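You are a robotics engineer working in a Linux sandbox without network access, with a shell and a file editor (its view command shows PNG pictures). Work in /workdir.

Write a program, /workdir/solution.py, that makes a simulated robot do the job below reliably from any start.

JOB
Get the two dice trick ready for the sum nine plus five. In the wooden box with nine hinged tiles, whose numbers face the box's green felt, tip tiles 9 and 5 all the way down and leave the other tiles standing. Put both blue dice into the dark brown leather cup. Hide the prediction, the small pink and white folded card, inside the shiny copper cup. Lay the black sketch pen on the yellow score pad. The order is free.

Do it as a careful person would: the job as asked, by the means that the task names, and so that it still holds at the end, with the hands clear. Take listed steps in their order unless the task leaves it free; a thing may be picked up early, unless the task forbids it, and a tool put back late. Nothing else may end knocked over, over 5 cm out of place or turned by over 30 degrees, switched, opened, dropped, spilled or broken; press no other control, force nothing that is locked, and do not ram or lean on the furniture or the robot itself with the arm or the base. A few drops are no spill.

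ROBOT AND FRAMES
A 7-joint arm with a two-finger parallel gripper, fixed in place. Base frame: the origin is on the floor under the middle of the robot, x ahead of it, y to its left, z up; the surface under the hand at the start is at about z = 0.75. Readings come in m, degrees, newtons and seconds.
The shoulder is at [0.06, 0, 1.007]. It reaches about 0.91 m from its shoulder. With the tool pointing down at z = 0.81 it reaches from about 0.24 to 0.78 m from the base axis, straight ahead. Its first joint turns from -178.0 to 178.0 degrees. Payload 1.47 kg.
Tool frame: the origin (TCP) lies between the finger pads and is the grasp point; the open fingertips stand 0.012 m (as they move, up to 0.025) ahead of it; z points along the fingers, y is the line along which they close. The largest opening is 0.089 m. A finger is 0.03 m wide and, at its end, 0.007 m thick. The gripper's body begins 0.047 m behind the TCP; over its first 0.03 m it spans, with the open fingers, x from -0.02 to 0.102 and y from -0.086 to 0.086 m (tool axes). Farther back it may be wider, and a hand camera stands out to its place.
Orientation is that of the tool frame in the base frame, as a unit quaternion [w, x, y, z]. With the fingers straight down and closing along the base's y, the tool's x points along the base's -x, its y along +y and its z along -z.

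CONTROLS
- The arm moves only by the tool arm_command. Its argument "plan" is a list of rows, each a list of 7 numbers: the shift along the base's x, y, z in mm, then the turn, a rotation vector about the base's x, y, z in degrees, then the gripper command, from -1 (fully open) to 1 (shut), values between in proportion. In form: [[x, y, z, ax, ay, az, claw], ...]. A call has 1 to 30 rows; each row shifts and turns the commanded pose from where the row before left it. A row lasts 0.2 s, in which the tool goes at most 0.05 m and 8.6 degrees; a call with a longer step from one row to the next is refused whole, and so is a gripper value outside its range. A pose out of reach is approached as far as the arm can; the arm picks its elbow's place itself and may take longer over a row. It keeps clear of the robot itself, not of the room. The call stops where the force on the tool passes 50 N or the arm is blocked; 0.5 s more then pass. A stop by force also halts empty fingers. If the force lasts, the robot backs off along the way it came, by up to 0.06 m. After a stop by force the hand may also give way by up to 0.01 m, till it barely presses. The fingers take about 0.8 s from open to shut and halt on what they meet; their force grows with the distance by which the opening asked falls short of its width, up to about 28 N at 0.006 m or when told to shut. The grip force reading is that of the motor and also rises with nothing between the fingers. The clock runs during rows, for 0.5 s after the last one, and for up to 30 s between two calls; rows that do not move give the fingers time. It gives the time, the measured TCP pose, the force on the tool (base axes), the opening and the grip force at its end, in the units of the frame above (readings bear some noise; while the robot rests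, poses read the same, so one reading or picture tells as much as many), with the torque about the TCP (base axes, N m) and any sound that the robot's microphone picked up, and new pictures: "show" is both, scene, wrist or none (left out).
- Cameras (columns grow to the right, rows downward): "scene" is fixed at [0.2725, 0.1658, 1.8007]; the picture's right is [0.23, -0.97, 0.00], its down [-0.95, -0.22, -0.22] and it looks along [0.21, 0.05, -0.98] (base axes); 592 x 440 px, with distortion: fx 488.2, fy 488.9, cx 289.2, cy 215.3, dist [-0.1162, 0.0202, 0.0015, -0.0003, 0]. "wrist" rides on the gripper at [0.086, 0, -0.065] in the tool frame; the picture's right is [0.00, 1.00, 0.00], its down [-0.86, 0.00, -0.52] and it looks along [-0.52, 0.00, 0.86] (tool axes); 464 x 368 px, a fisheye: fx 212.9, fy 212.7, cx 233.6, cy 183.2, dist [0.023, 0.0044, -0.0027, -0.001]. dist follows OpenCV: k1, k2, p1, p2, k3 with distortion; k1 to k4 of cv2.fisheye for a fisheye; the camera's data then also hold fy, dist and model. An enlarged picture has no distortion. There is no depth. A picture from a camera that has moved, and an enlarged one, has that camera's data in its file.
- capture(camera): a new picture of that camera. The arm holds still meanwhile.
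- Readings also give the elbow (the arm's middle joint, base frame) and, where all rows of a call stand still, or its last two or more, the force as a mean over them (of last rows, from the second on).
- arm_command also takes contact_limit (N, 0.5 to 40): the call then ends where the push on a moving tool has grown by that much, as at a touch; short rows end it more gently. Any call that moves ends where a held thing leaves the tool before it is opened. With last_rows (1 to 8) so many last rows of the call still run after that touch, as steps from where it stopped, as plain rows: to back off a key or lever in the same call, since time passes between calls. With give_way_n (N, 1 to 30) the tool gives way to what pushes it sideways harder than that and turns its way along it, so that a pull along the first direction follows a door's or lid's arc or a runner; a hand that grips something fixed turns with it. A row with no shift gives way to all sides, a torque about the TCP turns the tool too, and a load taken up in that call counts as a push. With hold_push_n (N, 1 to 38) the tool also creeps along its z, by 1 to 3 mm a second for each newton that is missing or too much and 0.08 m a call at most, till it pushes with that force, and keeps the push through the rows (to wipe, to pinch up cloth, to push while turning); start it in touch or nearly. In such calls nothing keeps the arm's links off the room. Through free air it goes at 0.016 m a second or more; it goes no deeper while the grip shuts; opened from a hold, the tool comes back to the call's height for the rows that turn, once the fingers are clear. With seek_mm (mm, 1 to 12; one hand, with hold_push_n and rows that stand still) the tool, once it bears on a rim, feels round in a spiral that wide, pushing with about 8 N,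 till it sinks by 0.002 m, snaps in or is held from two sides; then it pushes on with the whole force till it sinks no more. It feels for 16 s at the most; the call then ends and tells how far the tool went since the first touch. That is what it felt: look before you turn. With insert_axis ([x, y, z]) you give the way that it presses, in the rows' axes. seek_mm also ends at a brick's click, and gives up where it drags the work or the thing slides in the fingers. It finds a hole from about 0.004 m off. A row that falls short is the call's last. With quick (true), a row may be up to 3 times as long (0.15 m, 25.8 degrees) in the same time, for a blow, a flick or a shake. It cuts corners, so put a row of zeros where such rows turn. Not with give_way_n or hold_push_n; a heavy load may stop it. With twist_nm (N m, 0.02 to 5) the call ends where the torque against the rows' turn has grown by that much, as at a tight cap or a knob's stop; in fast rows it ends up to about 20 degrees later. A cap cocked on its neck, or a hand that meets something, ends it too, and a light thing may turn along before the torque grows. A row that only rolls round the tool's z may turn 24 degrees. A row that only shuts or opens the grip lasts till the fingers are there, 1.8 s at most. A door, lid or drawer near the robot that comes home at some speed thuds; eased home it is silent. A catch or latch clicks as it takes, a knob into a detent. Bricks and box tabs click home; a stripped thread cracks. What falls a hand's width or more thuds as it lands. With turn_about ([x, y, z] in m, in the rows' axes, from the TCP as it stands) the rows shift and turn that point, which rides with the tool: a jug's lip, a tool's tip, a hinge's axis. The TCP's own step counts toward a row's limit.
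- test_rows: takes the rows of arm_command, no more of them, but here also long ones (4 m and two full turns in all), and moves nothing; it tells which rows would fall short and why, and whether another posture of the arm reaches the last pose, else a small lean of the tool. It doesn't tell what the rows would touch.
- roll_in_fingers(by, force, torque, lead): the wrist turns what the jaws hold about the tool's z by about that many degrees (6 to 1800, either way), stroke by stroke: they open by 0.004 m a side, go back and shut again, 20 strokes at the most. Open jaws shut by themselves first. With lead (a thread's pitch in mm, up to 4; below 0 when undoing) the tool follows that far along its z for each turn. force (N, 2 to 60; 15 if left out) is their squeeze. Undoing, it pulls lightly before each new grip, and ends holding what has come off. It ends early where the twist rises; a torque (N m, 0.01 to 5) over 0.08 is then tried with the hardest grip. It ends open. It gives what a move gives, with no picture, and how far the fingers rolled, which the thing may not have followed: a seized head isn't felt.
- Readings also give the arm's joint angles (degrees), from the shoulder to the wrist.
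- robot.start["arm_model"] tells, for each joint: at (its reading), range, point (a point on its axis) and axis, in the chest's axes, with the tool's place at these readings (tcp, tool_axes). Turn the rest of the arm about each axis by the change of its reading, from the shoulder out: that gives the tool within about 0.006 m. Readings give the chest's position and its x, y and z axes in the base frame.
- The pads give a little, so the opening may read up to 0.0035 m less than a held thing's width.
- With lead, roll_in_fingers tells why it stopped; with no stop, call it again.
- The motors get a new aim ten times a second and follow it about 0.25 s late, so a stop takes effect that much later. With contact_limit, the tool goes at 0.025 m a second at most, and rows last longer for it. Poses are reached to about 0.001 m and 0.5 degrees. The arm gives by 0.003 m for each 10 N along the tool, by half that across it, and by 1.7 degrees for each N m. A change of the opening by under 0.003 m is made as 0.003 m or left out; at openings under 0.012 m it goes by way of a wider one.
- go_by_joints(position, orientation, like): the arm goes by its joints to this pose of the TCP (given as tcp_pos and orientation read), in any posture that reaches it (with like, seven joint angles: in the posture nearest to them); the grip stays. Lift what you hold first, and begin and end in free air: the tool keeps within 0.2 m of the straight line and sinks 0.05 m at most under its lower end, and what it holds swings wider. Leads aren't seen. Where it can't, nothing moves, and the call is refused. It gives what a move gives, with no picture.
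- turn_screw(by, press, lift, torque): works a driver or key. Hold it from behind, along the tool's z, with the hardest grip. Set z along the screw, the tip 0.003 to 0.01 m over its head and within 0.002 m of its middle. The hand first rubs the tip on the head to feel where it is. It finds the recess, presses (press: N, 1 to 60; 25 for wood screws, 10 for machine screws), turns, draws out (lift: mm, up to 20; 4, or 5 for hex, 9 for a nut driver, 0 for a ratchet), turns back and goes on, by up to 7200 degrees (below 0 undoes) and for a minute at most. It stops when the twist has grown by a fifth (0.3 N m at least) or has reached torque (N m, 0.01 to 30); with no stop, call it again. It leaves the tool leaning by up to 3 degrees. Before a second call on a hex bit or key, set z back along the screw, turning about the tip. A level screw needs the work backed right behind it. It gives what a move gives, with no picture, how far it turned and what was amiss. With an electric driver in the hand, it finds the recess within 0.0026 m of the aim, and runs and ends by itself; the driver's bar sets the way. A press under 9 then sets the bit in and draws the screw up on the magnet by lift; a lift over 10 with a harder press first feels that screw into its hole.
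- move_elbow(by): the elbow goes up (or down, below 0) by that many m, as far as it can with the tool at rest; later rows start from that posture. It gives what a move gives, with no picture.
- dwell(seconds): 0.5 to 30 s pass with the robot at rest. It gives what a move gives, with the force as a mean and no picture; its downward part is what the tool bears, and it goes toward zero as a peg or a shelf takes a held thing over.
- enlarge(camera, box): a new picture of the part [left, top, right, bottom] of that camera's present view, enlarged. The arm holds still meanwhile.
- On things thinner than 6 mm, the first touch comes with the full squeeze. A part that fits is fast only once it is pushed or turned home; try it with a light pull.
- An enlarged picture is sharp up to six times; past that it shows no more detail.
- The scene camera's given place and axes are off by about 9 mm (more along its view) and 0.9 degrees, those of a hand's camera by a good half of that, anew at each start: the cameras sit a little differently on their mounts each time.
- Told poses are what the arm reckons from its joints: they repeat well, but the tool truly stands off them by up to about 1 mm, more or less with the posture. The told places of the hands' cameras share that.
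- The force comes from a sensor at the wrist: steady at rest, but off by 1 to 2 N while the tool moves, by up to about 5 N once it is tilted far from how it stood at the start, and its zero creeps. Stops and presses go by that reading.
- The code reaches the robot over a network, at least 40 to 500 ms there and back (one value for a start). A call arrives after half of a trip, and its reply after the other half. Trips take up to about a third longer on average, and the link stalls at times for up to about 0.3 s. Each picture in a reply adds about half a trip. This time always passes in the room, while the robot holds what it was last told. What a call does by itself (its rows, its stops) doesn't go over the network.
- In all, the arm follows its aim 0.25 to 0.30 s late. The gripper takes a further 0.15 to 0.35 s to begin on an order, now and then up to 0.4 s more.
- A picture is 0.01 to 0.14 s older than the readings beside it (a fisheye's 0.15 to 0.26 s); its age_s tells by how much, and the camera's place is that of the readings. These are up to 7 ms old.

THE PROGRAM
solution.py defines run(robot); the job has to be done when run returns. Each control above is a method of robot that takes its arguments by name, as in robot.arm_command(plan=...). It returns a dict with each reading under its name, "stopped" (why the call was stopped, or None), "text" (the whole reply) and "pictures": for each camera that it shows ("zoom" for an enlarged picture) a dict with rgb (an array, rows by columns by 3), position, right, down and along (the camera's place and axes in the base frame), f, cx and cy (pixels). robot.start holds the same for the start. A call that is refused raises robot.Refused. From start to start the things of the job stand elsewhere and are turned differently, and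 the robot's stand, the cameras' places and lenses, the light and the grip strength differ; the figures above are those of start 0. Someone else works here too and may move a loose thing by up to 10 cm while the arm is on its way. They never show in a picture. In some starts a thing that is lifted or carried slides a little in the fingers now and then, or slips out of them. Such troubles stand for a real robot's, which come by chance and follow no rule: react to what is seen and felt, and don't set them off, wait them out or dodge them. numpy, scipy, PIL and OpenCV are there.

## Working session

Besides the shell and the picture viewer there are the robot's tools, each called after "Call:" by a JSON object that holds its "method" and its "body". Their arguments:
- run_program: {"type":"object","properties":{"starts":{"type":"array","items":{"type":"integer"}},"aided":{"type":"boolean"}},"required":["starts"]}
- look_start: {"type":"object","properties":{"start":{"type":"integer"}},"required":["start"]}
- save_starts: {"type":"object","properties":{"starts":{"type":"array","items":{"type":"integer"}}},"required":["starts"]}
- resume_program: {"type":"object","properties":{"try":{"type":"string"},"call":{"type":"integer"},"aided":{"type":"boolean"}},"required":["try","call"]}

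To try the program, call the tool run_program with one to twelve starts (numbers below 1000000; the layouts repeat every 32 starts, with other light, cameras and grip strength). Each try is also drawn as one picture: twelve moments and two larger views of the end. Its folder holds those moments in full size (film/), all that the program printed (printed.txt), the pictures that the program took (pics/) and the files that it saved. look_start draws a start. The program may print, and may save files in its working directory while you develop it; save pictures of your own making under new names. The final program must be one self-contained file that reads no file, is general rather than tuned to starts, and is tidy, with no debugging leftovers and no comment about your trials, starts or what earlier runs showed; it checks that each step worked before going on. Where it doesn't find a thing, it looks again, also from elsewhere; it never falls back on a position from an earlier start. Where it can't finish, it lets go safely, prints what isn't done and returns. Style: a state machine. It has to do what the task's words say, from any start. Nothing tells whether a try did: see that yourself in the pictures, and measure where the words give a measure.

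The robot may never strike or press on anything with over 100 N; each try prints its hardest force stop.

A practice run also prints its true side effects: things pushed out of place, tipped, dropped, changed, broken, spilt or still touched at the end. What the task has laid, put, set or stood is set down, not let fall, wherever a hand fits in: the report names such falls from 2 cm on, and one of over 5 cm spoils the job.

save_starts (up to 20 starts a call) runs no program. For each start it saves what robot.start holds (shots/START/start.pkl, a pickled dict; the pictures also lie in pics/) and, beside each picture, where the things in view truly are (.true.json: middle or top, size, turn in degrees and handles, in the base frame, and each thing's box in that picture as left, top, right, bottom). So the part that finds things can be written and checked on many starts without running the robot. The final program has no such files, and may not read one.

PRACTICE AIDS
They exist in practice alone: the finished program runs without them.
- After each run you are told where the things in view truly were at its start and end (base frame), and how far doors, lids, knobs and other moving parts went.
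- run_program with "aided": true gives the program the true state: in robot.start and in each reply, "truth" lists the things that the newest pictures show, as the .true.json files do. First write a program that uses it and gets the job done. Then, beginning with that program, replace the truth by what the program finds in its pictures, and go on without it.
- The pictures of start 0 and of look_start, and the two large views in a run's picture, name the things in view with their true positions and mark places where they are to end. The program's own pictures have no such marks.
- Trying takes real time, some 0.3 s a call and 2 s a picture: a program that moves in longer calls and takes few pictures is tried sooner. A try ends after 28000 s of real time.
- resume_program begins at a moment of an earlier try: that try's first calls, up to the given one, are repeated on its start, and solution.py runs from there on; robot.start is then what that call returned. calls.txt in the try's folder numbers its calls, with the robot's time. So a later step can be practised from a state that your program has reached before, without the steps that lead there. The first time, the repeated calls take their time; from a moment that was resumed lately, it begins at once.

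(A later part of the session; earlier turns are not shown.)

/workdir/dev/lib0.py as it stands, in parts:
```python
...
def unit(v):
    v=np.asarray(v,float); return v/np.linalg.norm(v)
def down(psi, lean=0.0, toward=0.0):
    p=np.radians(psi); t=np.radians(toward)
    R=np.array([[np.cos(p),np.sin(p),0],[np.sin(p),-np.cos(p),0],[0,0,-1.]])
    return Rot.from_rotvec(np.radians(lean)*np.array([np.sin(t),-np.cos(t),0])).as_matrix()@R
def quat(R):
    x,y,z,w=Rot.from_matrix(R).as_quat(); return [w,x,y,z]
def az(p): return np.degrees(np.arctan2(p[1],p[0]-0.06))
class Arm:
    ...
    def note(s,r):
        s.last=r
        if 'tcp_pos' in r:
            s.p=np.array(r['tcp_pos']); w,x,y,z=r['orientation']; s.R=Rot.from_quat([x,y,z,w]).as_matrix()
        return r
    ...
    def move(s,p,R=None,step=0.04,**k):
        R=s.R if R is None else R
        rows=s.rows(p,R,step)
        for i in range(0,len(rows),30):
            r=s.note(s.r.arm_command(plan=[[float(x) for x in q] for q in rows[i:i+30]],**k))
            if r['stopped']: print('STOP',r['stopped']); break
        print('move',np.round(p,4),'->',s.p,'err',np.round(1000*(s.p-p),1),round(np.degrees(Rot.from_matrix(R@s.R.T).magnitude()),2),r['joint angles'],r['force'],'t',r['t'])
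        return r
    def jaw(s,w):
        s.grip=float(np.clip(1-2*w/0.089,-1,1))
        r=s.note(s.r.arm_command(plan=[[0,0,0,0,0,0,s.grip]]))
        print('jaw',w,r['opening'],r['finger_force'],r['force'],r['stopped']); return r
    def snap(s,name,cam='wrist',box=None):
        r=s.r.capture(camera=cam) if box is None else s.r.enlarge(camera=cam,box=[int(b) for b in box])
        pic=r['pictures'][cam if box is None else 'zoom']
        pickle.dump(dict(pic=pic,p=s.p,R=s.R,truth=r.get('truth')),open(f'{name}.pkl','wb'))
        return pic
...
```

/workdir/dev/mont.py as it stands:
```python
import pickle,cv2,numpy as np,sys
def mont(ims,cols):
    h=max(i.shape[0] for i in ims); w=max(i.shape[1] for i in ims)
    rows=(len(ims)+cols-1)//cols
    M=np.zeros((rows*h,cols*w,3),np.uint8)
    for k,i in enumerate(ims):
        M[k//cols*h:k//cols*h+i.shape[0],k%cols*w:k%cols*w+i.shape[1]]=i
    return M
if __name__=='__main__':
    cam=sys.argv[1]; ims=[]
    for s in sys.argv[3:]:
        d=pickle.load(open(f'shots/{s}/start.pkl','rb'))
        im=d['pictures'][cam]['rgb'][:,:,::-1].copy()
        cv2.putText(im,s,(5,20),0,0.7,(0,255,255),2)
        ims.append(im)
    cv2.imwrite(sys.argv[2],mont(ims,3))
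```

```bash
cd /workdir; ls runs/004_start6 runs/004_start6/pics; cut -c1-600 runs/004_start6/printed.txt; head -20 runs/004_start6/calls.txt; cat runs/004_start6/pics/003*.json | cut -c1-600
```

```text
runs/004_start6:
box45.pkl
box45z.pkl
calls.txt
card-45.pkl
card-45z.pkl
card45.pkl
card45z.pkl
cup80.pkl
cup80z.pkl
film
film.png
grip.pkl
pen50.pkl
pen50z.pkl
pics
printed.txt
s0.pkl
s0z.pkl
scene.pkl
solution.py

runs/004_start6/pics:
000_scene.json
000_scene.png
000_wrist.json
000_wrist.png
002_wrist.json
002_wrist.png
003_zoom.json
003_zoom.png
008_wrist.json
008_wrist.png
009_zoom.json
009_zoom.png
014_wrist.json
014_wrist.png
015_zoom.json
015_zoom.png
020_wrist.json
020_wrist.png
021_zoom.json
021_zoom.png
026_wrist.json
026_wrist.png
027_zoom.json
027_zoom.png
032_wrist.json
032_wrist.png
033_zoom.json
033_zoom.png
036_scene.json
036_scene.png
037_zoom.json
037_zoom.png
[{'name': 'number nine tile', 'centre': [0.456, 0.411, 0.789], 'handles': [[0.451, 0.406, 0.809]], 'moves': 'turns', 'axis': [-0.71, 0.71, 0.0], 'pivot': [0.461, 0.416, 0.769], 'now': -0.0, 'shut_open': [0.0, 118.0]}, {'name': 'number five tile', 'centre': [0.539, 0.327, 0.789], 'handles': [[0.534, 0.323, 0.809]], 'moves': 'turns', 'axis': [-0.71, 0.71, 0.0], 'pivot': [0.544, 0.333, 0.769], 'now': -0.0, 'shut_open': [0.0, 118.0]}, {'name': 'blue die', 'centre': [0.501, 0.213, 0.759], 'size': [0.018, 0.018, 0.018], 'yaw': -152.0, 'tilt': 0, 'foot_top_z': [0.75, 0.768]}, {'name': 'dice cup', 'ce
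t: 3.1
tcp_pos: [0.4002, 0.3298, 1.08]
orientation: [-0.001, 0.924, 0.383, 0.001]
force: [0.2, 0.2, -0.1]
moment: [-0.03, 0.03, 0.0]
opening: 0.0888
finger_force: 0.0
joint angles: [46.1, -1.0, -2.0, 99.5, 0.1, 81.4, -0.9]
elbow: [0.094, 0.033, 1.301]
chest position: [-0.0002, 0.0001, 1.0069]
chest axes: [[1.0, 0.0, 0.0], [0.0, 1.0, 0.0], [0.0, 0.0, 1.0]]
dict_keys(['stopped', 'text', 't', 'tcp_pos', 'orientation', 'force', 'moment', 'opening', 'finger_force', 'joint angles', 'elbow', 'chest position', 'chest axes', 'truth', 'pictures'])
move [0.4002 0.3298 0.98  ] -> [0.4001 0.3301 0.9807] err [-0.1  0.3  0.7] 0.11 [45.4, 0.4, -1.3, 114.3, 0.1, 65.3, -1.1] [0.4, 0.7, 0.7] t 4.5
move [0.564 0.126 0.98 ] -> [0.5634 0.1257 0.9793] err [-0.6 -0.3 -0.7] 0.21 [27.6, 9.3, -14.6, 103.9, 2.4, 67.2, -32.9] [0.4, 0.1, -0.2] t 6.5
move [0.564 0.126 0.84 ] -> [0.5641 0.1263 0.8402] err [0.1 0.3 0.2] 0.11 [26.0, 19.0, -12.6, 115.2, 5.3, 46.4, -34.8] [0.4, 0.1, 0.3] t 7.9
move [0.5641 0.1263 0.98  ] -> [0.5638 0.1261 0.9805] err [-0.3 -0.2  0.5] 0.11 [26.0, 9.1, -12.7, 103.9, 1.9, 67.2, -32.5] [0.2, -0.1, -0.2] t 9.6
move [0.564 0.126 0.98 ] -> [0.5637 0.1261 0.98  ] err [-0.3  0.1  0. ] 0.18 [30.3, 9.3, -17.5, 104.0, 3.1, 67.1, 56.9] [0.0, 0.3, 0.1] t 12.6
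move [0.564 0.126 0.84 ] -> [0.5652 0.1261 0.8408] err [1.2 0.1 0.8] 0.21 [31.2, 19.5, -18.4, 115.0, 8.5, 46.6, 52.9] [0.2, 0.7, 0.2] t 14.0
move [0.5652 0.1261 0.98  ] -> [0.5642 0.1255 0.9792] err [-1.  -0.6 -0.8] 0.11 [31.8, 9.4, -19.2, 104.0, 3.4, 66.9, 56.5] [0.4, 0.4, -0.4] t 15.6
move [0.55 0.42 0.98] -> [0.5505 0.4194 0.9809] err [ 0.5 -0.6  0.9] 0.47 [39.4, 37.4, 1.9, 62.1, -1.2, 80.7, -3.5] [0.9, 0.0, 0.0] t 18.6
move [0.55 0.42 0.92] -> [0.5501 0.4205 0.9199] err [ 0.1  0.5 -0.1] 0.27 [40.7, 37.7, -0.1, 71.6, 0.1, 70.7, -4.3] [0.3, 0.2, 0.2] t 19.6
move [0.5501 0.4205 0.98  ] -> [0.5502 0.4204 0.9794] err [ 0.1 -0.1 -0.6] 0.11 [40.5, 37.1, 0.2, 62.9, -0.1, 79.9, -4.2] [0.2, 0.0, -0.3] t 20.8
move [0.11  0.444 0.98 ] -> [0.1101 0.445  0.9802] err [0.1 1.  0.2] 0.37 [60.1, -4.9, 22.6, 119.8, 2.4, 64.8, 1.6] [0.5, 0.5, -0.3] t 24.6
move [0.11  0.444 0.92 ] -> [0.1096 0.4436 0.92  ] err [-0.4 -0.4  0. ] 0.0 [60.0, -1.3, 23.4, 126.4, 1.0, 54.9, 2.7] [0.4, 0.5, 0.1] t 25.7
move [0.1096 0.4436 0.98  ] -> [0.1094 0.4435 0.9796] err [-0.2 -0.1 -0.4] 0.0 [59.5, -5.2, 23.3, 120.2, 2.6, 64.8, 1.5] [0.2, 0.3, 0.1] t 27.7
move [0.269 0.289 0.98 ] -> [0.2686 0.2878 0.9799] err [-0.4 -1.2 -0.1] 0.36 [48.9, -22.8, 4.8, 137.1, 1.7, 65.5, 2.4] [0.3, 0.6, 0.1] t 29.6
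move [0.269 0.289 0.86 ] -> [0.2691 0.2902 0.8604] err [0.1 1.2 0.4] 0.22 [48.0, -11.9, 6.4, 148.7, 1.4, 43.2, 3.0] [0.1, 0.2, 0.2] t 30.9
move [0.35 0.25 0.95] -> [0.35   0.2496 0.9494] err [ 0.  -0.4 -0.6] 0.4 [41.4, -15.4, -0.9, 135.9, 0.1, 59.6, -4.3] [0.2, 0.6, 0.2] t 32.5
jaw 0.018 0.0178 0.1 [0.2, 0.4, 0.1] None
would fall short: row 1 (row 1: the arm is stretched; short by 0.137 m and 0.0 degrees; no clear posture reaches the last pose from here)
{'stopped': None, 'text': 'would fall short: row 1 (row 1: the arm is stretched; short by 0.137 m and 0.0 degrees; no clear posture reaches the last pose from here)', 'would fall short': 'row 1 (row 1: the arm is stretched; short by 0.137 m and 0.0 degrees; no clear posture reaches the last pose from here)', 'truth': [{'name': 'number nine tile', 'centre': [0.456, 0.411, 0.789], 'handles': [[0.451, 0.406, 0.809]], 'moves': 'turns', 'axis': [-0.71, 0.71, 0.0], 'pivot': [0.461, 0.416, 0.769], 'now': -0.0, 'shut_open': [0.0, 118.0]}, {'name': 'number five tile', 'centre': [0.539, 0.327, 0.789], '
1 3.1 s go_by_joints
2 3.1 s capture
3 3.2 s enlarge
4 4.5 s arm_command
5 6.5 s arm_command
6 7.9 s arm_command
7 7.9 s capture
8 8.0 s enlarge
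9 9.6 s arm_command
10 12.6 s arm_command
11 14.0 s arm_command
12 14.1 s capture
13 14.2 s enlarge
14 15.6 s arm_command
15 18.6 s arm_command
16 19.6 s arm_command
17 19.7 s capture
18 19.8 s enlarge
19 20.8 s arm_command
20 24.6 s arm_command
{"position": [0.4595, 0.3916, 1.1443], "right": [0.7074, -0.7068, -0.0011], "down": [-0.6051, -0.6064, 0.516], "along": [-0.3654, -0.3643, -0.8566], "f": 360.1, "cx": 235.8, "cy": 230.0, "age_s": 0.177}
```

```bash
cd /workdir; cat > dev/m.py <<'E'
import sys,cv2,pickle,numpy as np
sys.path.insert(0,'dev')
from mont import mont
out,cols=sys.argv[1],int(sys.argv[2]); ims=[]
for f in sys.argv[3:]:
    im=cv2.imread(f) if not f.endswith('pkl') else pickle.load(open(f,'rb'))['pic']['rgb'][:,:,::-1].copy()
    cv2.putText(im,f.split('/')[-1][:-4],(5,14),0,0.45,(0,255,255),1); ims.append(im)
M=mont(ims,cols); print(M.shape); cv2.imwrite(out,M)
E
cd runs/004_start6; python3 ../../dev/m.py ../../tmp/a.png 4 s0.pkl s0z.pkl card45.pkl card45z.pkl card-45z.pkl box45.pkl box45z.pkl cup80.pkl cup80z.pkl pen50.pkl pen50z.pkl grip.pkl 2>&1 | tail -1; cd ../..;  python3 dev/m.py tmp/a.png 4 runs/004_start6/{s0,s0z,card45,card45z,card-45z,box45,box45z,cup80,cup80z,pen50,pen50z,grip}.pkl; python3 -c "
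import pickle
d=pickle.load(open('runs/004_start6/s0z.pkl','rb'));print({k:(v if k!='rgb' else v.shape) for k,v in d['pic'].items()})
d=pickle.load(open('runs/004_start6/box45.pkl','rb'));print(d['truth'])"
```

```text
(1392, 2368, 3)
(1392, 2368, 3)
{'position': array([0.4595, 0.3916, 1.1443]), 'right': array([ 0.7074, -0.7068, -0.0011]), 'down': array([-0.6051, -0.6064,  0.516 ]), 'along': array([-0.3654, -0.3643, -0.8566]), 'f': 360.1, 'cx': 235.8, 'cy': 230.0, 'age_s': 0.177, 'rgb': (464, 464, 3)}
[{'name': 'number nine tile', 'centre': [0.456, 0.411, 0.789], 'handles': [[0.451, 0.406, 0.809]], 'moves': 'turns', 'axis': [-0.71, 0.71, 0.0], 'pivot': [0.461, 0.416, 0.769], 'now': -0.0, 'shut_open': [0.0, 118.0]}, {'name': 'number five tile', 'centre': [0.539, 0.327, 0.789], 'handles': [[0.534, 0.323, 0.809]], 'moves': 'turns', 'axis': [-0.71, 0.71, 0.0], 'pivot': [0.544, 0.333, 0.769], 'now': -0.0, 'shut_open': [0.0, 118.0]}, {'name': 'blue die', 'centre': [0.501, 0.213, 0.759], 'size': [0.018, 0.018, 0.018], 'yaw': -152.0, 'tilt': 0, 'foot_top_z': [0.75, 0.768]}, {'name': 'dice cup', 'centre': [0.11, 0.444, 0.794], 'size': [0.078, 0.076, 0.088], 'yaw': 53.0, 'tilt': 0, 'foot_top_z': [0.75, 0.838]}, {'name': 'blue die', 'centre': [0.649, 0.191, 0.759], 'size': [0.018, 0.018, 0.018], 'yaw': 1.0, 'tilt': 0, 'foot_top_z': [0.75, 0.768]}, {'name': 'folded card', 'centre': [0.564, 0.126, 0.75], 'size': [0.044, 0.029, 0.001], 'yaw': -135.0, 'tilt': 0, 'foot_top_z': [0.75, 0.751]}, {'name': 'conjuring cup', 'centre': [0.407, 0.767, 0.79], 'size': [0.078, 0.076, 0.081], 'yaw': 69.0, 'tilt': 0, 'foot_top_z': [0.75, 0.831]}, {'name': 'black sketch pen', 'centre': [0.269, 0.289, 0.755], 'size': [0.008, 0.008, 0.128], 'yaw': -40.0, 'tilt': 90, 'foot_top_z': [0.75, 0.759]}, {'name':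 'score pad', 'centre': [0.755, -0.025, 0.754], 'size': [0.105, 0.148, 0.008], 'yaw': -27.0, 'tilt': 0, 'foot_top_z': [0.75, 0.758]}, {'name': 'number seven tile', 'centre': [0.498, 0.369, 0.789], 'handles': [[0.493, 0.364, 0.809]], 'moves': 'turns', 'axis': [-0.71, 0.71, 0.0], 'pivot': [0.503, 0.374, 0.769], 'now': -0.0, 'shut_open': [0.0, 118.0]}, {'name': 'number six tile', 'centre': [0.518, 0.348, 0.789], 'handles': [[0.514, 0.344, 0.809]], 'moves': 'turns', 'axis': [-0.71, 0.71, 0.0], 'pivot': [0.523, 0.353, 0.769], 'now': -0.0, 'shut_open': [0.0, 118.0]}, {'name': 'number eight tile', 'centre': [0.477, 0.39, 0.789], 'handles': [[0.472, 0.385, 0.809]], 'moves': 'turns', 'axis': [-0.71, 0.71, 0.0], 'pivot': [0.482, 0.395, 0.769], 'now': -0.0, 'shut_open': [0.0, 118.0]}, {'name': 'number tile box', 'centre': [0.587, 0.375, 0.768], 'size': [0.29, 0.21, 0.036], 'yaw': 135.0, 'tilt': 0, 'foot_top_z': [0.75, 0.786]}, {'name': 'number four tile', 'centre': [0.56, 0.307, 0.789], 'handles': [[0.555, 0.302, 0.809]], 'moves': 'turns', 'axis': [-0.71, 0.71, 0.0], 'pivot': [0.565, 0.312, 0.769], 'now': -0.0, 'shut_open': [0.0, 118.0]}, {'name': 'number three tile', 'centre': [0.581, 0.286, 0.789], 'handles': [[0.576, 0.281, 0.809]], 'moves': 'turns', 'axis': [-0.71, 0.71, 0.0], 'pivot': [0.586, 0.291, 0.769], 'now': -0.0, 'shut_open': [0.0, 118.0]}, {'name': 'number two tile', 'centre': [0.602, 0.265, 0.789], 'handles': [[0.597, 0.26, 0.809]], 'moves': 'turns', 'axis': [-0.71, 0.71, 0.0], 'pivot': [0.607, 0.27, 0.769], 'now': -0.0, 'shut_open': [0.0, 118.0]}]
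```

View /workdir/tmp/a.png

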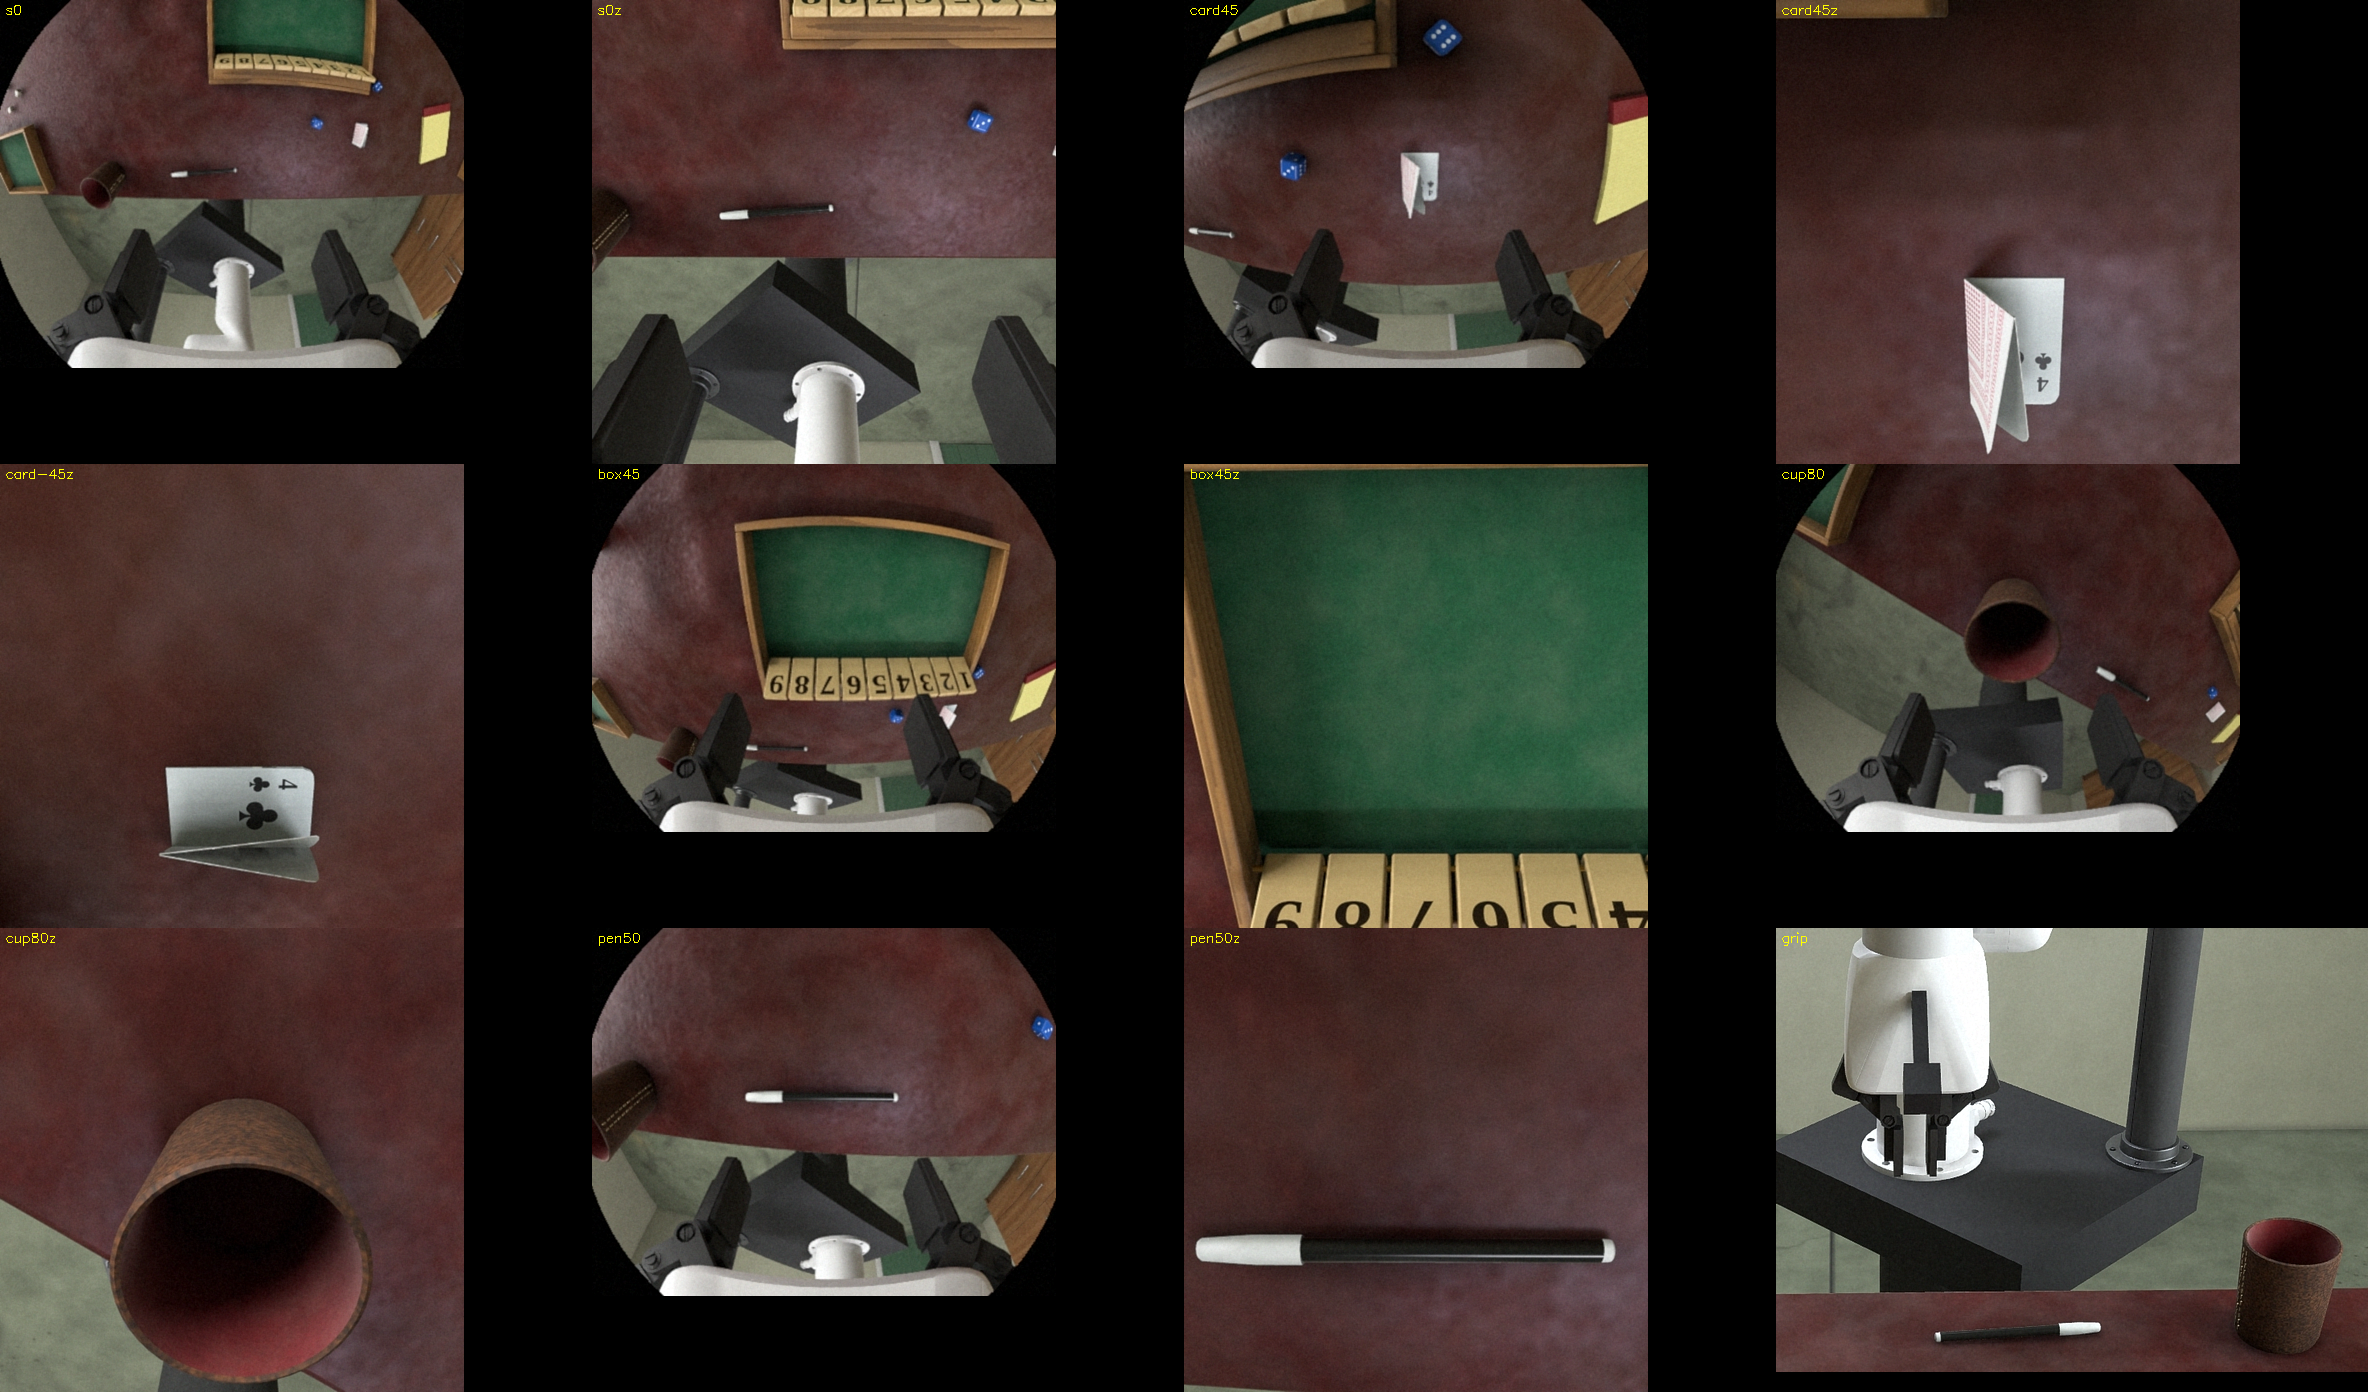

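```bash
cd /workdir; cat >> dev/lib0.py <<'E'
def get(T,name,k=0): return [t for t in T if t['name']==name][k]
def tip(w): return 0.0591+np.sqrt(0.055**2-(w/2+0.026-0.035)**2)+0.061-0.150
def wrap(a,p=360): return (a+p/2)%p-p/2
def szoom(a,name,P,half=35):
    c=a.r.start['pictures']['scene']; d=np.asarray(P)-c['position']
    x,y=d@c['right']/(d@c['along']),d@c['down']/(d@c['along']); r2=x*x+y*y; k=1+c['dist'][0]*r2+c['dist'][1]*r2*r2
    u,v=c['cx']+c['f']*x*k,c['cy']+c['fy']*y*k
    a.snap(name,'scene',[max(0,u-half*1.33),max(0,v-half),min(591,u+half*1.33),min(439,v+half)])
def lean_for(p,lim=0.635):
    r=np.hypot(p[0]-0.06,p[1])
    for th in range(0,70):
        t=np.radians(th)
        if np.hypot(r-0.247*np.sin(t)-0.076*np.cos(t),p[2]+0.247*np.cos(t)-0.076*np.sin(t)-1.007)<lim: return th
    return 70
E
cat dev/lib0.py > solution.py; cat >> solution.py <<'E'
def run(robot):
    a=Arm(robot); T=robot.start['truth']
    a.note(robot.go_by_joints(position=[0.40,0.33,1.0],orientation=quat(down(45)),like=[45,0,0,90,0,90,0]))
    cup=np.array(get(T,'dice cup')['centre'])
    for k,h in ((0,0.008),(1,0.005)):
        d=get(T,'blue die',k); c=np.array(d['centre'])
        psi=az(c)+wrap(d['yaw']-az(c),90)
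        if k==1: psi=-89
        a.move([*c[:2],0.92],down(psi)); a.jaw(0.036)
        a.move([*c[:2],0.75+h+tip(0.018)])
        a.jaw(0.0)
        szoom(a,f'die{k}',c)
        a.move([*c[:2],0.92])
        a.snap(f'held{k}')
        a.move([*cup[:2],0.92],down(az(cup)))
        a.move([*cup[:2],0.85])
        if k==0:
            r=a.move([*cup[:2],0.785],contact_limit=3)
            print(r['text'])
            szoom(a,'incup',cup+[0,0,0.05])
            a.move(a.p+[0,0,0.004])
        else:
            a.move([*cup[:2],0.875])
        a.jaw(0.024); print(a.last['text'])
        a.move([*cup[:2],0.92])
        a.move([cup[0]-0.086*a.R[0,0],cup[1]-0.086*a.R[1,0],0.90]); a.snap(f'check{k}'); a.snap(f'check{k}z',box=[172,10,292,130])
        a.move([*a.p[:2],0.92])
    d=get(T,'folded card'); c=np.array(d['centre']); y=np.radians(d['yaw'])
    g=c+0.006*np.array([np.sin(y),-np.cos(y),0])
    psi=az(c)+wrap(d['yaw']-az(c),180)
    a.move([*g[:2],0.92],down(psi)); a.jaw(0.036)
    a.move([*g[:2],0.75+0.011+tip(0)])
    szoom(a,'card0',c,25)
    a.jaw(0.0)
    szoom(a,'card1',c,25)
    a.move([*g[:2],0.83]); szoom(a,'card2',c+[0,0,0.05],25); a.snap('card3'); a.snap('card3z',box=[162,150,302,290])
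    a.move([*g[:2],0.93])
    cup=np.array(get(T,'conjuring cup')['centre']); A=az(cup); o=np.array([np.cos(np.radians(A)),np.sin(np.radians(A)),0])
    for th in range(0,60):
        R=down(A,th,A); p=np.array([*cup[:2],0.84])-R[:,2]*0.03
        if lean_for(p)<=th and lean_for(p-[0,0,0.04])<=th: break
    print('lean',th)
    a.move(p+[0,0,0.06]-0.03*o,R); a.snap('over')
    a.move(p)
    szoom(a,'cc0',cup+[0,0,0.04],50)
    r=a.move(p-[0,0,0.05],contact_limit=1.5)
    szoom(a,'cc1',cup+[0,0,0.04],50)
    a.move(a.p+[0,0,0.003])
    a.jaw(0.016)
    szoom(a,'cc2',cup+[0,0,0.04],50)
    a.move(p+[0,0,0.06]-0.03*o,R); a.snap('over2')
    szoom(a,'cc3',cup+[0,0,0.04],50)
    a.move([0.5,0.4,0.95],down(45)); a.jaw(0)
    for n in ('number nine tile','number five tile'):
        t=get(T,n); pv=np.array(t['pivot']); f=unit([1,1,0])
        a.move(pv-0.042*f+[0,0,0.12]); a.move(pv-0.042*f+[0,0,0.034+tip(0)])
        szoom(a,n[7:11]+'0',pv)
        a.move(pv-0.005*f+[0,0,0.034+tip(0)],step=0.01)
        print(a.last['text'][-200:]);szoom(a,n[7:11]+'1',pv)
        print([(t['name'],t['now']) for t in a.r.capture(camera='scene')['truth'] if 'now' in t])
        a.move(a.p+[0,0,0.08])
E
```

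```text
(no output)
```

Call:
{"method": "run_program", "body": {"starts": [6], "aided": true}}

```text
start 6: the program ran to its end; ended at 85 s after 74 calls; force stops 0; side effects: none; picture: runs/005_start6/film.png
truly, at the start (base frame, m): number nine tile middle [0.456, 0.411, 0.789], turned to -0.0 degrees (shut 0.0, open 118.0); number five tile middle [0.539, 0.327, 0.789], turned to -0.0 degrees (shut 0.0, open 118.0); blue die middle [0.501, 0.213, 0.759], turned -152.0 degrees; dice cup middle [0.11, 0.444, 0.794], turned 53.0 degrees; blue die middle [0.649, 0.191, 0.759], turned 1.0 degrees; folded card middle [0.564, 0.126, 0.75], turned -135.0 degrees; conjuring cup middle [0.407, 0.767, 0.79], turned 69.0 degrees; black sketch pen middle [0.269, 0.289, 0.755], turned -40.0 degrees; score pad middle [0.755, -0.025, 0.754], turned -27.0 degrees; pen cap middle [0.225, 0.326, 0.755], turned -40.0 degrees; number eight tile middle [0.477, 0.39, 0.789], turned to -0.0 degrees (shut 0.0, open 118.0); number seven tile middle [0.498, 0.369, 0.789], turned to -0.0 degrees (shut 0.0, open 118.0); number six tile middle [0.518, 0.348, 0.789], turned to -0.0 degrees (shut 0.0, open 118.0); number four tile middle [0.56, 0.307, 0.789], turned to -0.0 degrees (shut 0.0, open 118.0); number three tile middle [0.581, 0.286, 0.789], turned to -0.0 degrees (shut 0.0, open 118.0); number tile box middle [0.587, 0.375, 0.768], turned 135.0 degrees
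truly, at the end (base frame, m): number nine tile middle [0.476, 0.431, 0.766], turned to 118.0 degrees (shut 0.0, open 118.0); number five tile middle [0.559, 0.347, 0.766], turned to 118.0 degrees (shut 0.0, open 118.0); dice cup middle [0.11, 0.444, 0.794], turned 53.0 degrees; conjuring cup middle [0.409, 0.761, 0.79], turned 70.0 degrees; black sketch pen middle [0.269, 0.289, 0.755], turned -40.0 degrees; score pad middle [0.755, -0.025, 0.754], turned -27.0 degrees; number six tile middle [0.518, 0.348, 0.789], turned to -0.0 degrees (shut 0.0, open 118.0); number four tile middle [0.56, 0.307, 0.789], turned to -0.0 degrees (shut 0.0, open 118.0); number seven tile middle [0.497, 0.369, 0.789], turned to -0.0 degrees (shut 0.0, open 118.0); number three tile middle [0.581, 0.286, 0.789], turned to -0.0 degrees (shut 0.0, open 118.0); number eight tile middle [0.477, 0.39, 0.789], turned to -0.0 degrees (shut 0.0, open 118.0); number two tile middle [0.602, 0.265, 0.789], turned to -0.0 degrees (shut 0.0, open 118.0); number tile box middle [0.587, 0.375, 0.768], turned 135.0 degrees; number one tile middle [0.623, 0.244, 0.789], turned to -0.0 degrees (shut 0.0, open 118.0); playing card middle [0.735, 0.547, 0.771], turned -38.0 degrees; pen cap middle [0.225, 0.326, 0.755], turned -40.0 degrees
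truly, parts that move: number nine tile turns from 0 (shut) to 118 (open) degrees: -0 at the start, -0 to 118 on the way, 118 at the end; number five tile turns from 0 (shut) to 118 (open) degrees: -0 at the start, -0 to 118 on the way, 118 at the end; number eight tile turns from 0 (shut) to 118 (open) degrees: -0 at the start, -0 to -0 on the way, -0 at the end; number seven tile turns from 0 (shut) to 118 (open) degrees: -0 at the start, -0 to -0 on the way, -0 at the end; number six tile turns from 0 (shut) to 118 (open) degrees: -0 at the start, -0 to -0 on the way, -0 at the end; number four tile turns from 0 (shut) to 118 (open) degrees: -0 at the start, -0 to -0 on the way, -0 at the end; number three tile turns from 0 (shut) to 118 (open) degrees: -0 at the start, -0 to -0 on the way, -0 at the end; number two tile turns from 0 (shut) to 118 (open) degrees: -0 at the start, -0 to -0 on the way, -0 at the end
0.3] 0.0 [63.4, 67.2, 4.9, 47.2, -6.6, 34.7, 2.8] [0.2, 0.3, 0.5] t 66.0
jaw 0.016 0.0159 0.1 [0.2, 0.5, 0.3] None
move [0.3883 0.7256 0.9257] -> [0.3882 0.7253 0.9249] err [-0.1 -0.3 -0.8] 0.18 [62.1, 49.9, 5.8, 62.5, -6.4, 36.9, 3.2] [0.4, 0.0, 0.3] t 69.2
move [0.5  0.4  0.95] -> [0.5001 0.4012 0.9502] err [0.1 1.2 0.2] 0.26 [41.3, 24.9, 1.4, 86.7, -0.6, 68.0, -2.3] [0.4, 0.7, 0.1] t 72.6
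jaw 0 0.0 22.6 [0.3, 0.5, 0.4] None
move [0.4313 0.3863 0.889 ] -> [0.4308 0.3855 0.889 ] err [-0.5 -0.8  0. ] 0.11 [43.5, 16.6, 2.9, 109.2, -1.0, 53.8, 1.8] [0.4, 0.8, 0.7] t 75.0
move [0.4313 0.3863 0.8274] -> [0.4313 0.3866 0.8268] err [-0.   0.3 -0.6] 0.11 [43.3, 22.4, 3.0, 112.1, -1.6, 45.2, 2.1] [0.1, 0.3, 0.6] t 76.2
move [0.4575 0.4125 0.8274] -> [0.4576 0.4123 0.8273] err [ 0.1 -0.2 -0.1] 0.0 [45.3, 28.5, 0.8, 102.5, -0.5, 48.7, 1.3] [0.1, 0.0, 0.2] t 77.8
 1.3]
elbow: [0.19, 0.1331, 1.2402]
joints allow a turn about the tool's z of: [210.0, -210.0]
chest position: [-0.0002, 0.0001, 1.0069]
chest axes: [[1.0, 0.0, 0.0], [0.0, 1.0, 0.0], [0.0, 0.0, 1.0]]
[('number nine tile', 118.0), ('number five tile', -0.0), ('number eight tile', -0.0), ('number seven tile', -0.0), ('number six tile', -0.0), ('number four tile', -0.0), ('number three tile', -0.0), ('number two tile', -0.0), ('number one tile', -0.0)]
move [0.4576 0.4123 0.9073] -> [0.4581 0.4114 0.9069] err [ 0.5 -0.9 -0.4] 0.11 [44.8, 22.3, 1.3, 97.8, -0.5, 59.6, 1.2] [0.5, 0.3, 0.4] t 79.8
move [0.5143 0.3033 0.889 ] -> [0.5144 0.3044 0.8888] err [ 0.1  1.1 -0.2] 0.19 [35.3, 18.8, -1.7, 106.0, 0.9, 54.8, -12.0] [0.3, 0.5, 0.0] t 81.2
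move [0.5143 0.3033 0.8274] -> [0.5146 0.3035 0.8282] err [0.3 0.2 0.8] 0.16 [34.9, 24.0, -1.3, 109.4, 0.9, 46.3, -12.0] [0.3, 0.3, 0.8] t 82.2
move [0.5405 0.3295 0.8274] -> [0.5399 0.3287 0.8265] err [-0.6 -0.8 -0.9] 0.28 [35.2, 30.1, -1.0, 99.9, 0.8, 49.7, -11.2] [0.1, 0.1, 0.1] t 83.7
.2]
elbow: [0.2181, 0.1101, 1.2339]
joints allow a turn about the tool's z of: [220.0, -200.0]
chest position: [-0.0002, 0.0001, 1.0069]
chest axes: [[1.0, 0.0, 0.0], [0.0, 1.0, 0.0], [0.0, 0.0, 1.0]]
[('number nine tile', 118.0), ('number five tile', 118.0), ('number six tile', -0.0), ('number four tile', -0.0), ('number seven tile', -0.0), ('number three tile', -0.0), ('number eight tile', -0.0), ('number two tile', -0.0), ('number one tile', -0.0)]
move [0.5399 0.3287 0.9065] -> [0.5403 0.3289 0.9074] err [0.4 0.2 0.9] 0.32 [35.0, 24.2, -0.7, 94.9, 0.3, 60.6, -10.9] [0.1, 0.1, 0.6] t 85.0
```

```bash
cd /workdir; cut -c1-170 runs/005_start6/printed.txt | grep -v chest | head -64;  python3 dev/m.py tmp/a.png 4 runs/005_start6/{die0,incup,held0,check1z,card0,card1,card2,card3z,cc0,cc1,cc3,over2}.pkl; python3 -c "
import cv2
i=cv2.imread('tmp/a.png');cv2.imwrite('tmp/a.png',cv2.resize(i,None,fx=.75,fy=.75,interpolation=cv2.INTER_AREA))"
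```

```text
move [0.501 0.213 0.92 ] -> [0.5013 0.2134 0.9202] err [0.3 0.4 0.2] 0.21 [36.0, 6.7, -10.5, 117.1, 1.4, 56.3, -3.3] [0.3, 0.6, 0.3] t 4.7
jaw 0.036 0.0363 0.1 [0.1, 0.2, 0.2] None
move [0.501  0.213  0.7831] -> [0.5013 0.2122 0.7838] err [ 0.3 -0.8  0.7] 0.11 [34.1, 20.5, -8.4, 124.1, 4.9, 35.6, -5.9] [0.5, 0.4, 0.3] t 7.9
jaw 0.0 0.0181 27.7 [0.3, 0.2, -0.1] None
move [0.501 0.213 0.92 ] -> [0.5004 0.2136 0.9191] err [-0.6  0.6 -0.9] 0.16 [34.5, 6.6, -8.8, 117.2, 1.1, 56.2, -3.0] [0.3, 0.2, -0.2] t 10.8
move [0.11  0.444 0.92 ] -> [0.1105 0.444  0.9211] err [0.5 0.  1.1] 0.32 [60.8, -1.5, 22.6, 126.5, 0.6, 54.8, -0.4] [0.5, 0.1, -0.3] t 13.8
move [0.11  0.444 0.85 ] -> [0.1103 0.4441 0.85  ] err [0.3 0.1 0. ] 0.11 [60.7, 5.8, 23.0, 131.6, -3.5, 42.8, 2.7] [-0.2, 0.5, -0.4] t 14.8
STOP stopped in row 2: the force on the tool changed by as much as was asked; the commanded pose now lies on the row's line, as far along as the tool got
move [0.11  0.444 0.785] -> [0.11   0.4442 0.8112] err [ 0.   0.2 26.2] 0.11 [61.1, 11.0, 22.4, 133.1, -7.1, 36.7, 5.4] [0.5, -0.3, 0.6] t 17.4
t: 17.4
tcp_pos: [0.11, 0.4442, 0.8112]
orientation: [0.0, 0.747, 0.665, 0.002]
force: [0.5, -0.3, 0.6]
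moment: [-0.03, 0.07, 0.01]
opening: 0.0181
finger_force: 27.8
joint angles: [61.1, 11.0, 22.4, 133.1, -7.1, 36.7, 5.4]
elbow: [0.093, 0.101, 1.2851]
joints allow a turn about the tool's z of: [170.0, -220.0]
stopped in row 2: the force on the tool changed by as much as was asked; the commanded pose now lies on the row's line, as far along as the tool got
move [0.11   0.4442 0.8152] -> [0.11   0.444  0.8145] err [ 0.  -0.2 -0.7] 0.16 [61.0, 10.5, 22.5, 133.0, -6.7, 37.2, 5.1] [0.2, 0.2, 0.2] t 18.3
jaw 0.024 0.0241 0.0 [0.1, 0.1, 0.3] None
t: 19.5
tcp_pos: [0.11, 0.4439, 0.8145]
orientation: [0.0, 0.747, 0.665, 0.002]
force: [0.1, 0.1, 0.3]
mean force: [0.13, 0.18, 0.17]
moment: [-0.02, 0.0, 0.0]
opening: 0.0241
finger_force: 0.0
joint angles: [61.0, 10.5, 22.5, 133.0, -6.7, 37.2, 5.1]
elbow: [0.0909, 0.098, 1.286]
joints allow a turn about the tool's z of: [170.0, -220.0]
move [0.11  0.444 0.92 ] -> [0.1101 0.444  0.9208] err [0.1 0.  0.8] 0.11 [59.2, -1.6, 24.2, 126.6, 0.7, 54.5, -0.3] [0.2, 0.0, 0.2] t 20.8
move [0.1    0.3586 0.9   ] -> [0.0996 0.3582 0.8996] err [-0.4 -0.4 -0.4] 0.11 [60.4, -17.5, 22.9, 145.3, 8.5, 51.0, -6.5] [0.5, 0.5, -0.2] t 22.2
move [0.0996 0.3582 0.92  ] -> [0.1001 0.3579 0.92  ] err [ 0.5 -0.3  0. ] 0.0 [60.4, -19.5, 22.3, 143.3, 8.8, 54.9, -6.9] [0.4, 0.5, -0.2] t 23.3
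move [0.649 0.191 0.92 ] -> [0.6504 0.1914 0.9198] err [ 1.4  0.4 -0.2] 0.18 [22.8, 32.0, -6.5, 80.9, 3.7, 67.3, 104.7] [0.3, 1.4, -0.2] t 28.3
jaw 0.036 0.0359 0.0 [0.3, 0.2, -0.1] None
move [0.649  0.191  0.7801] -> [0.6497 0.1913 0.7805] err [0.7 0.3 0.4] 0.0 [22.6, 41.7, -5.8, 89.1, 5.3, 49.5, 103.6] [0.4, 0.3, 0.6] t 30.9
jaw 0.0 0.0181 27.7 [0.6, 0.4, 0.4] None
move [0.649 0.191 0.92 ] -> [0.649  0.191  0.9191] err [ 0.   0.  -0.9] 0.16 [23.2, 31.8, -7.1, 81.5, 4.2, 67.1, 104.4] [0.2, 0.3, -0.2] t 34.6
move [0.11  0.444 0.92 ] -> [0.1108 0.4445 0.9201] err [0.8 0.5 0.1] 0.24 [53.5, -1.4, 29.7, 126.5, 1.2, 54.6, -1.0] [0.1, 0.2, -0.3] t 40.5
move [0.11  0.444 0.85 ] -> [0.1094 0.4441 0.8507] err [-0.6  0.1  0.7] 0.23 [53.8, 6.0, 29.9, 131.6, -4.0, 42.9, 3.0] [0.4, 0.0, 0.5] t 41.5
move [0.11  0.444 0.875] -> [0.1105 0.4433 0.8742] err [ 0.5 -0.7 -0.8] 0.2 [53.3, 3.0, 30.3, 130.3, -1.7, 46.9, 1.2] [0.4, 0.4, -0.3] t 42.2
jaw 0.024 0.0241 0.1 [0.5, 0.2, -0.1] None
t: 43.4
tcp_pos: [0.1105, 0.4434, 0.8741]
orientation: [-0.003, 0.746, 0.666, 0.0]
force: [0.5, 0.2, -0.1]
mean force: [0.41, 0.3, -0.23]
moment: [-0.03, 0.07, 0.0]
opening: 0.0241
finger_force: 0.1
joint angles: [53.3, 3.0, 30.3, 130.3, -1.7, 46.9, 1.2]
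elbow: [0.075, 0.0639, 1.297]
joints allow a turn about the tool's z of: [170.0, -170.0]
move [0.11  0.444 0.92 ] -> [0.1093 0.444  0.9204] err [-0.7  0.   0.4] 0.11 [52.9, -1.7, 30.4, 126.7, 1.3, 54.5, -0.9] [0.3, 0.5, 0.3] t 44.4
move [0.1003 0.3586 0.9   ] -> [0.0998 0.3589 0.9   ] err [-0.5  0.3  0. ] 0.16 [54.7, -18.1, 28.2, 145.0, 11.1, 51.4, -8.8] [0.4, 0.3, -0.4] t 46.4
move [0.0998 0.3589 0.92  ] -> [0.1002 0.3589 0.9197] err [ 0.4  0.  -0.3] 0.0 [54.8, -20.1, 27.4, 143.1, 11.4, 55.2, -9.2] [0.2, 0.7, 0.1] t 47.4
move [0.5598 0.1302 0.92  ] -> [0.5605 0.1292 0.9195] err [ 0.7 -1.  -0.5] 0.31 [20.6, 11.7, -6.6, 110.6, 1.8, 57.9, -32.0] [0.2, 0.2, -0.1] t 50.8
jaw 0.036 0.0359 0.0 [0.4, 0.3, 0.2] None
move [0.5598 0.1302 0.7854] -> [0.5603 0.1295 0.7851] err [ 0.5 -0.7 -0.3] 0.16 [22.4, 24.5, -8.2, 117.4, 5.7, 38.6, -34.7] [0.4, 0.3, -0.2] t 53.3
jaw 0.0 0.0115 28.2 [0.6, 0.5, 0.5] None
move [0.5598 0.1302 0.83  ] -> [0.5594 0.1305 0.8291] err [-0.4  0.3 -0.9] 0.11 [22.8, 19.3, -8.6, 116.4, 4.3, 44.6, -33.6] [0.2, 0.3, -0.3] t 55.7
(1392, 2368, 3)
```

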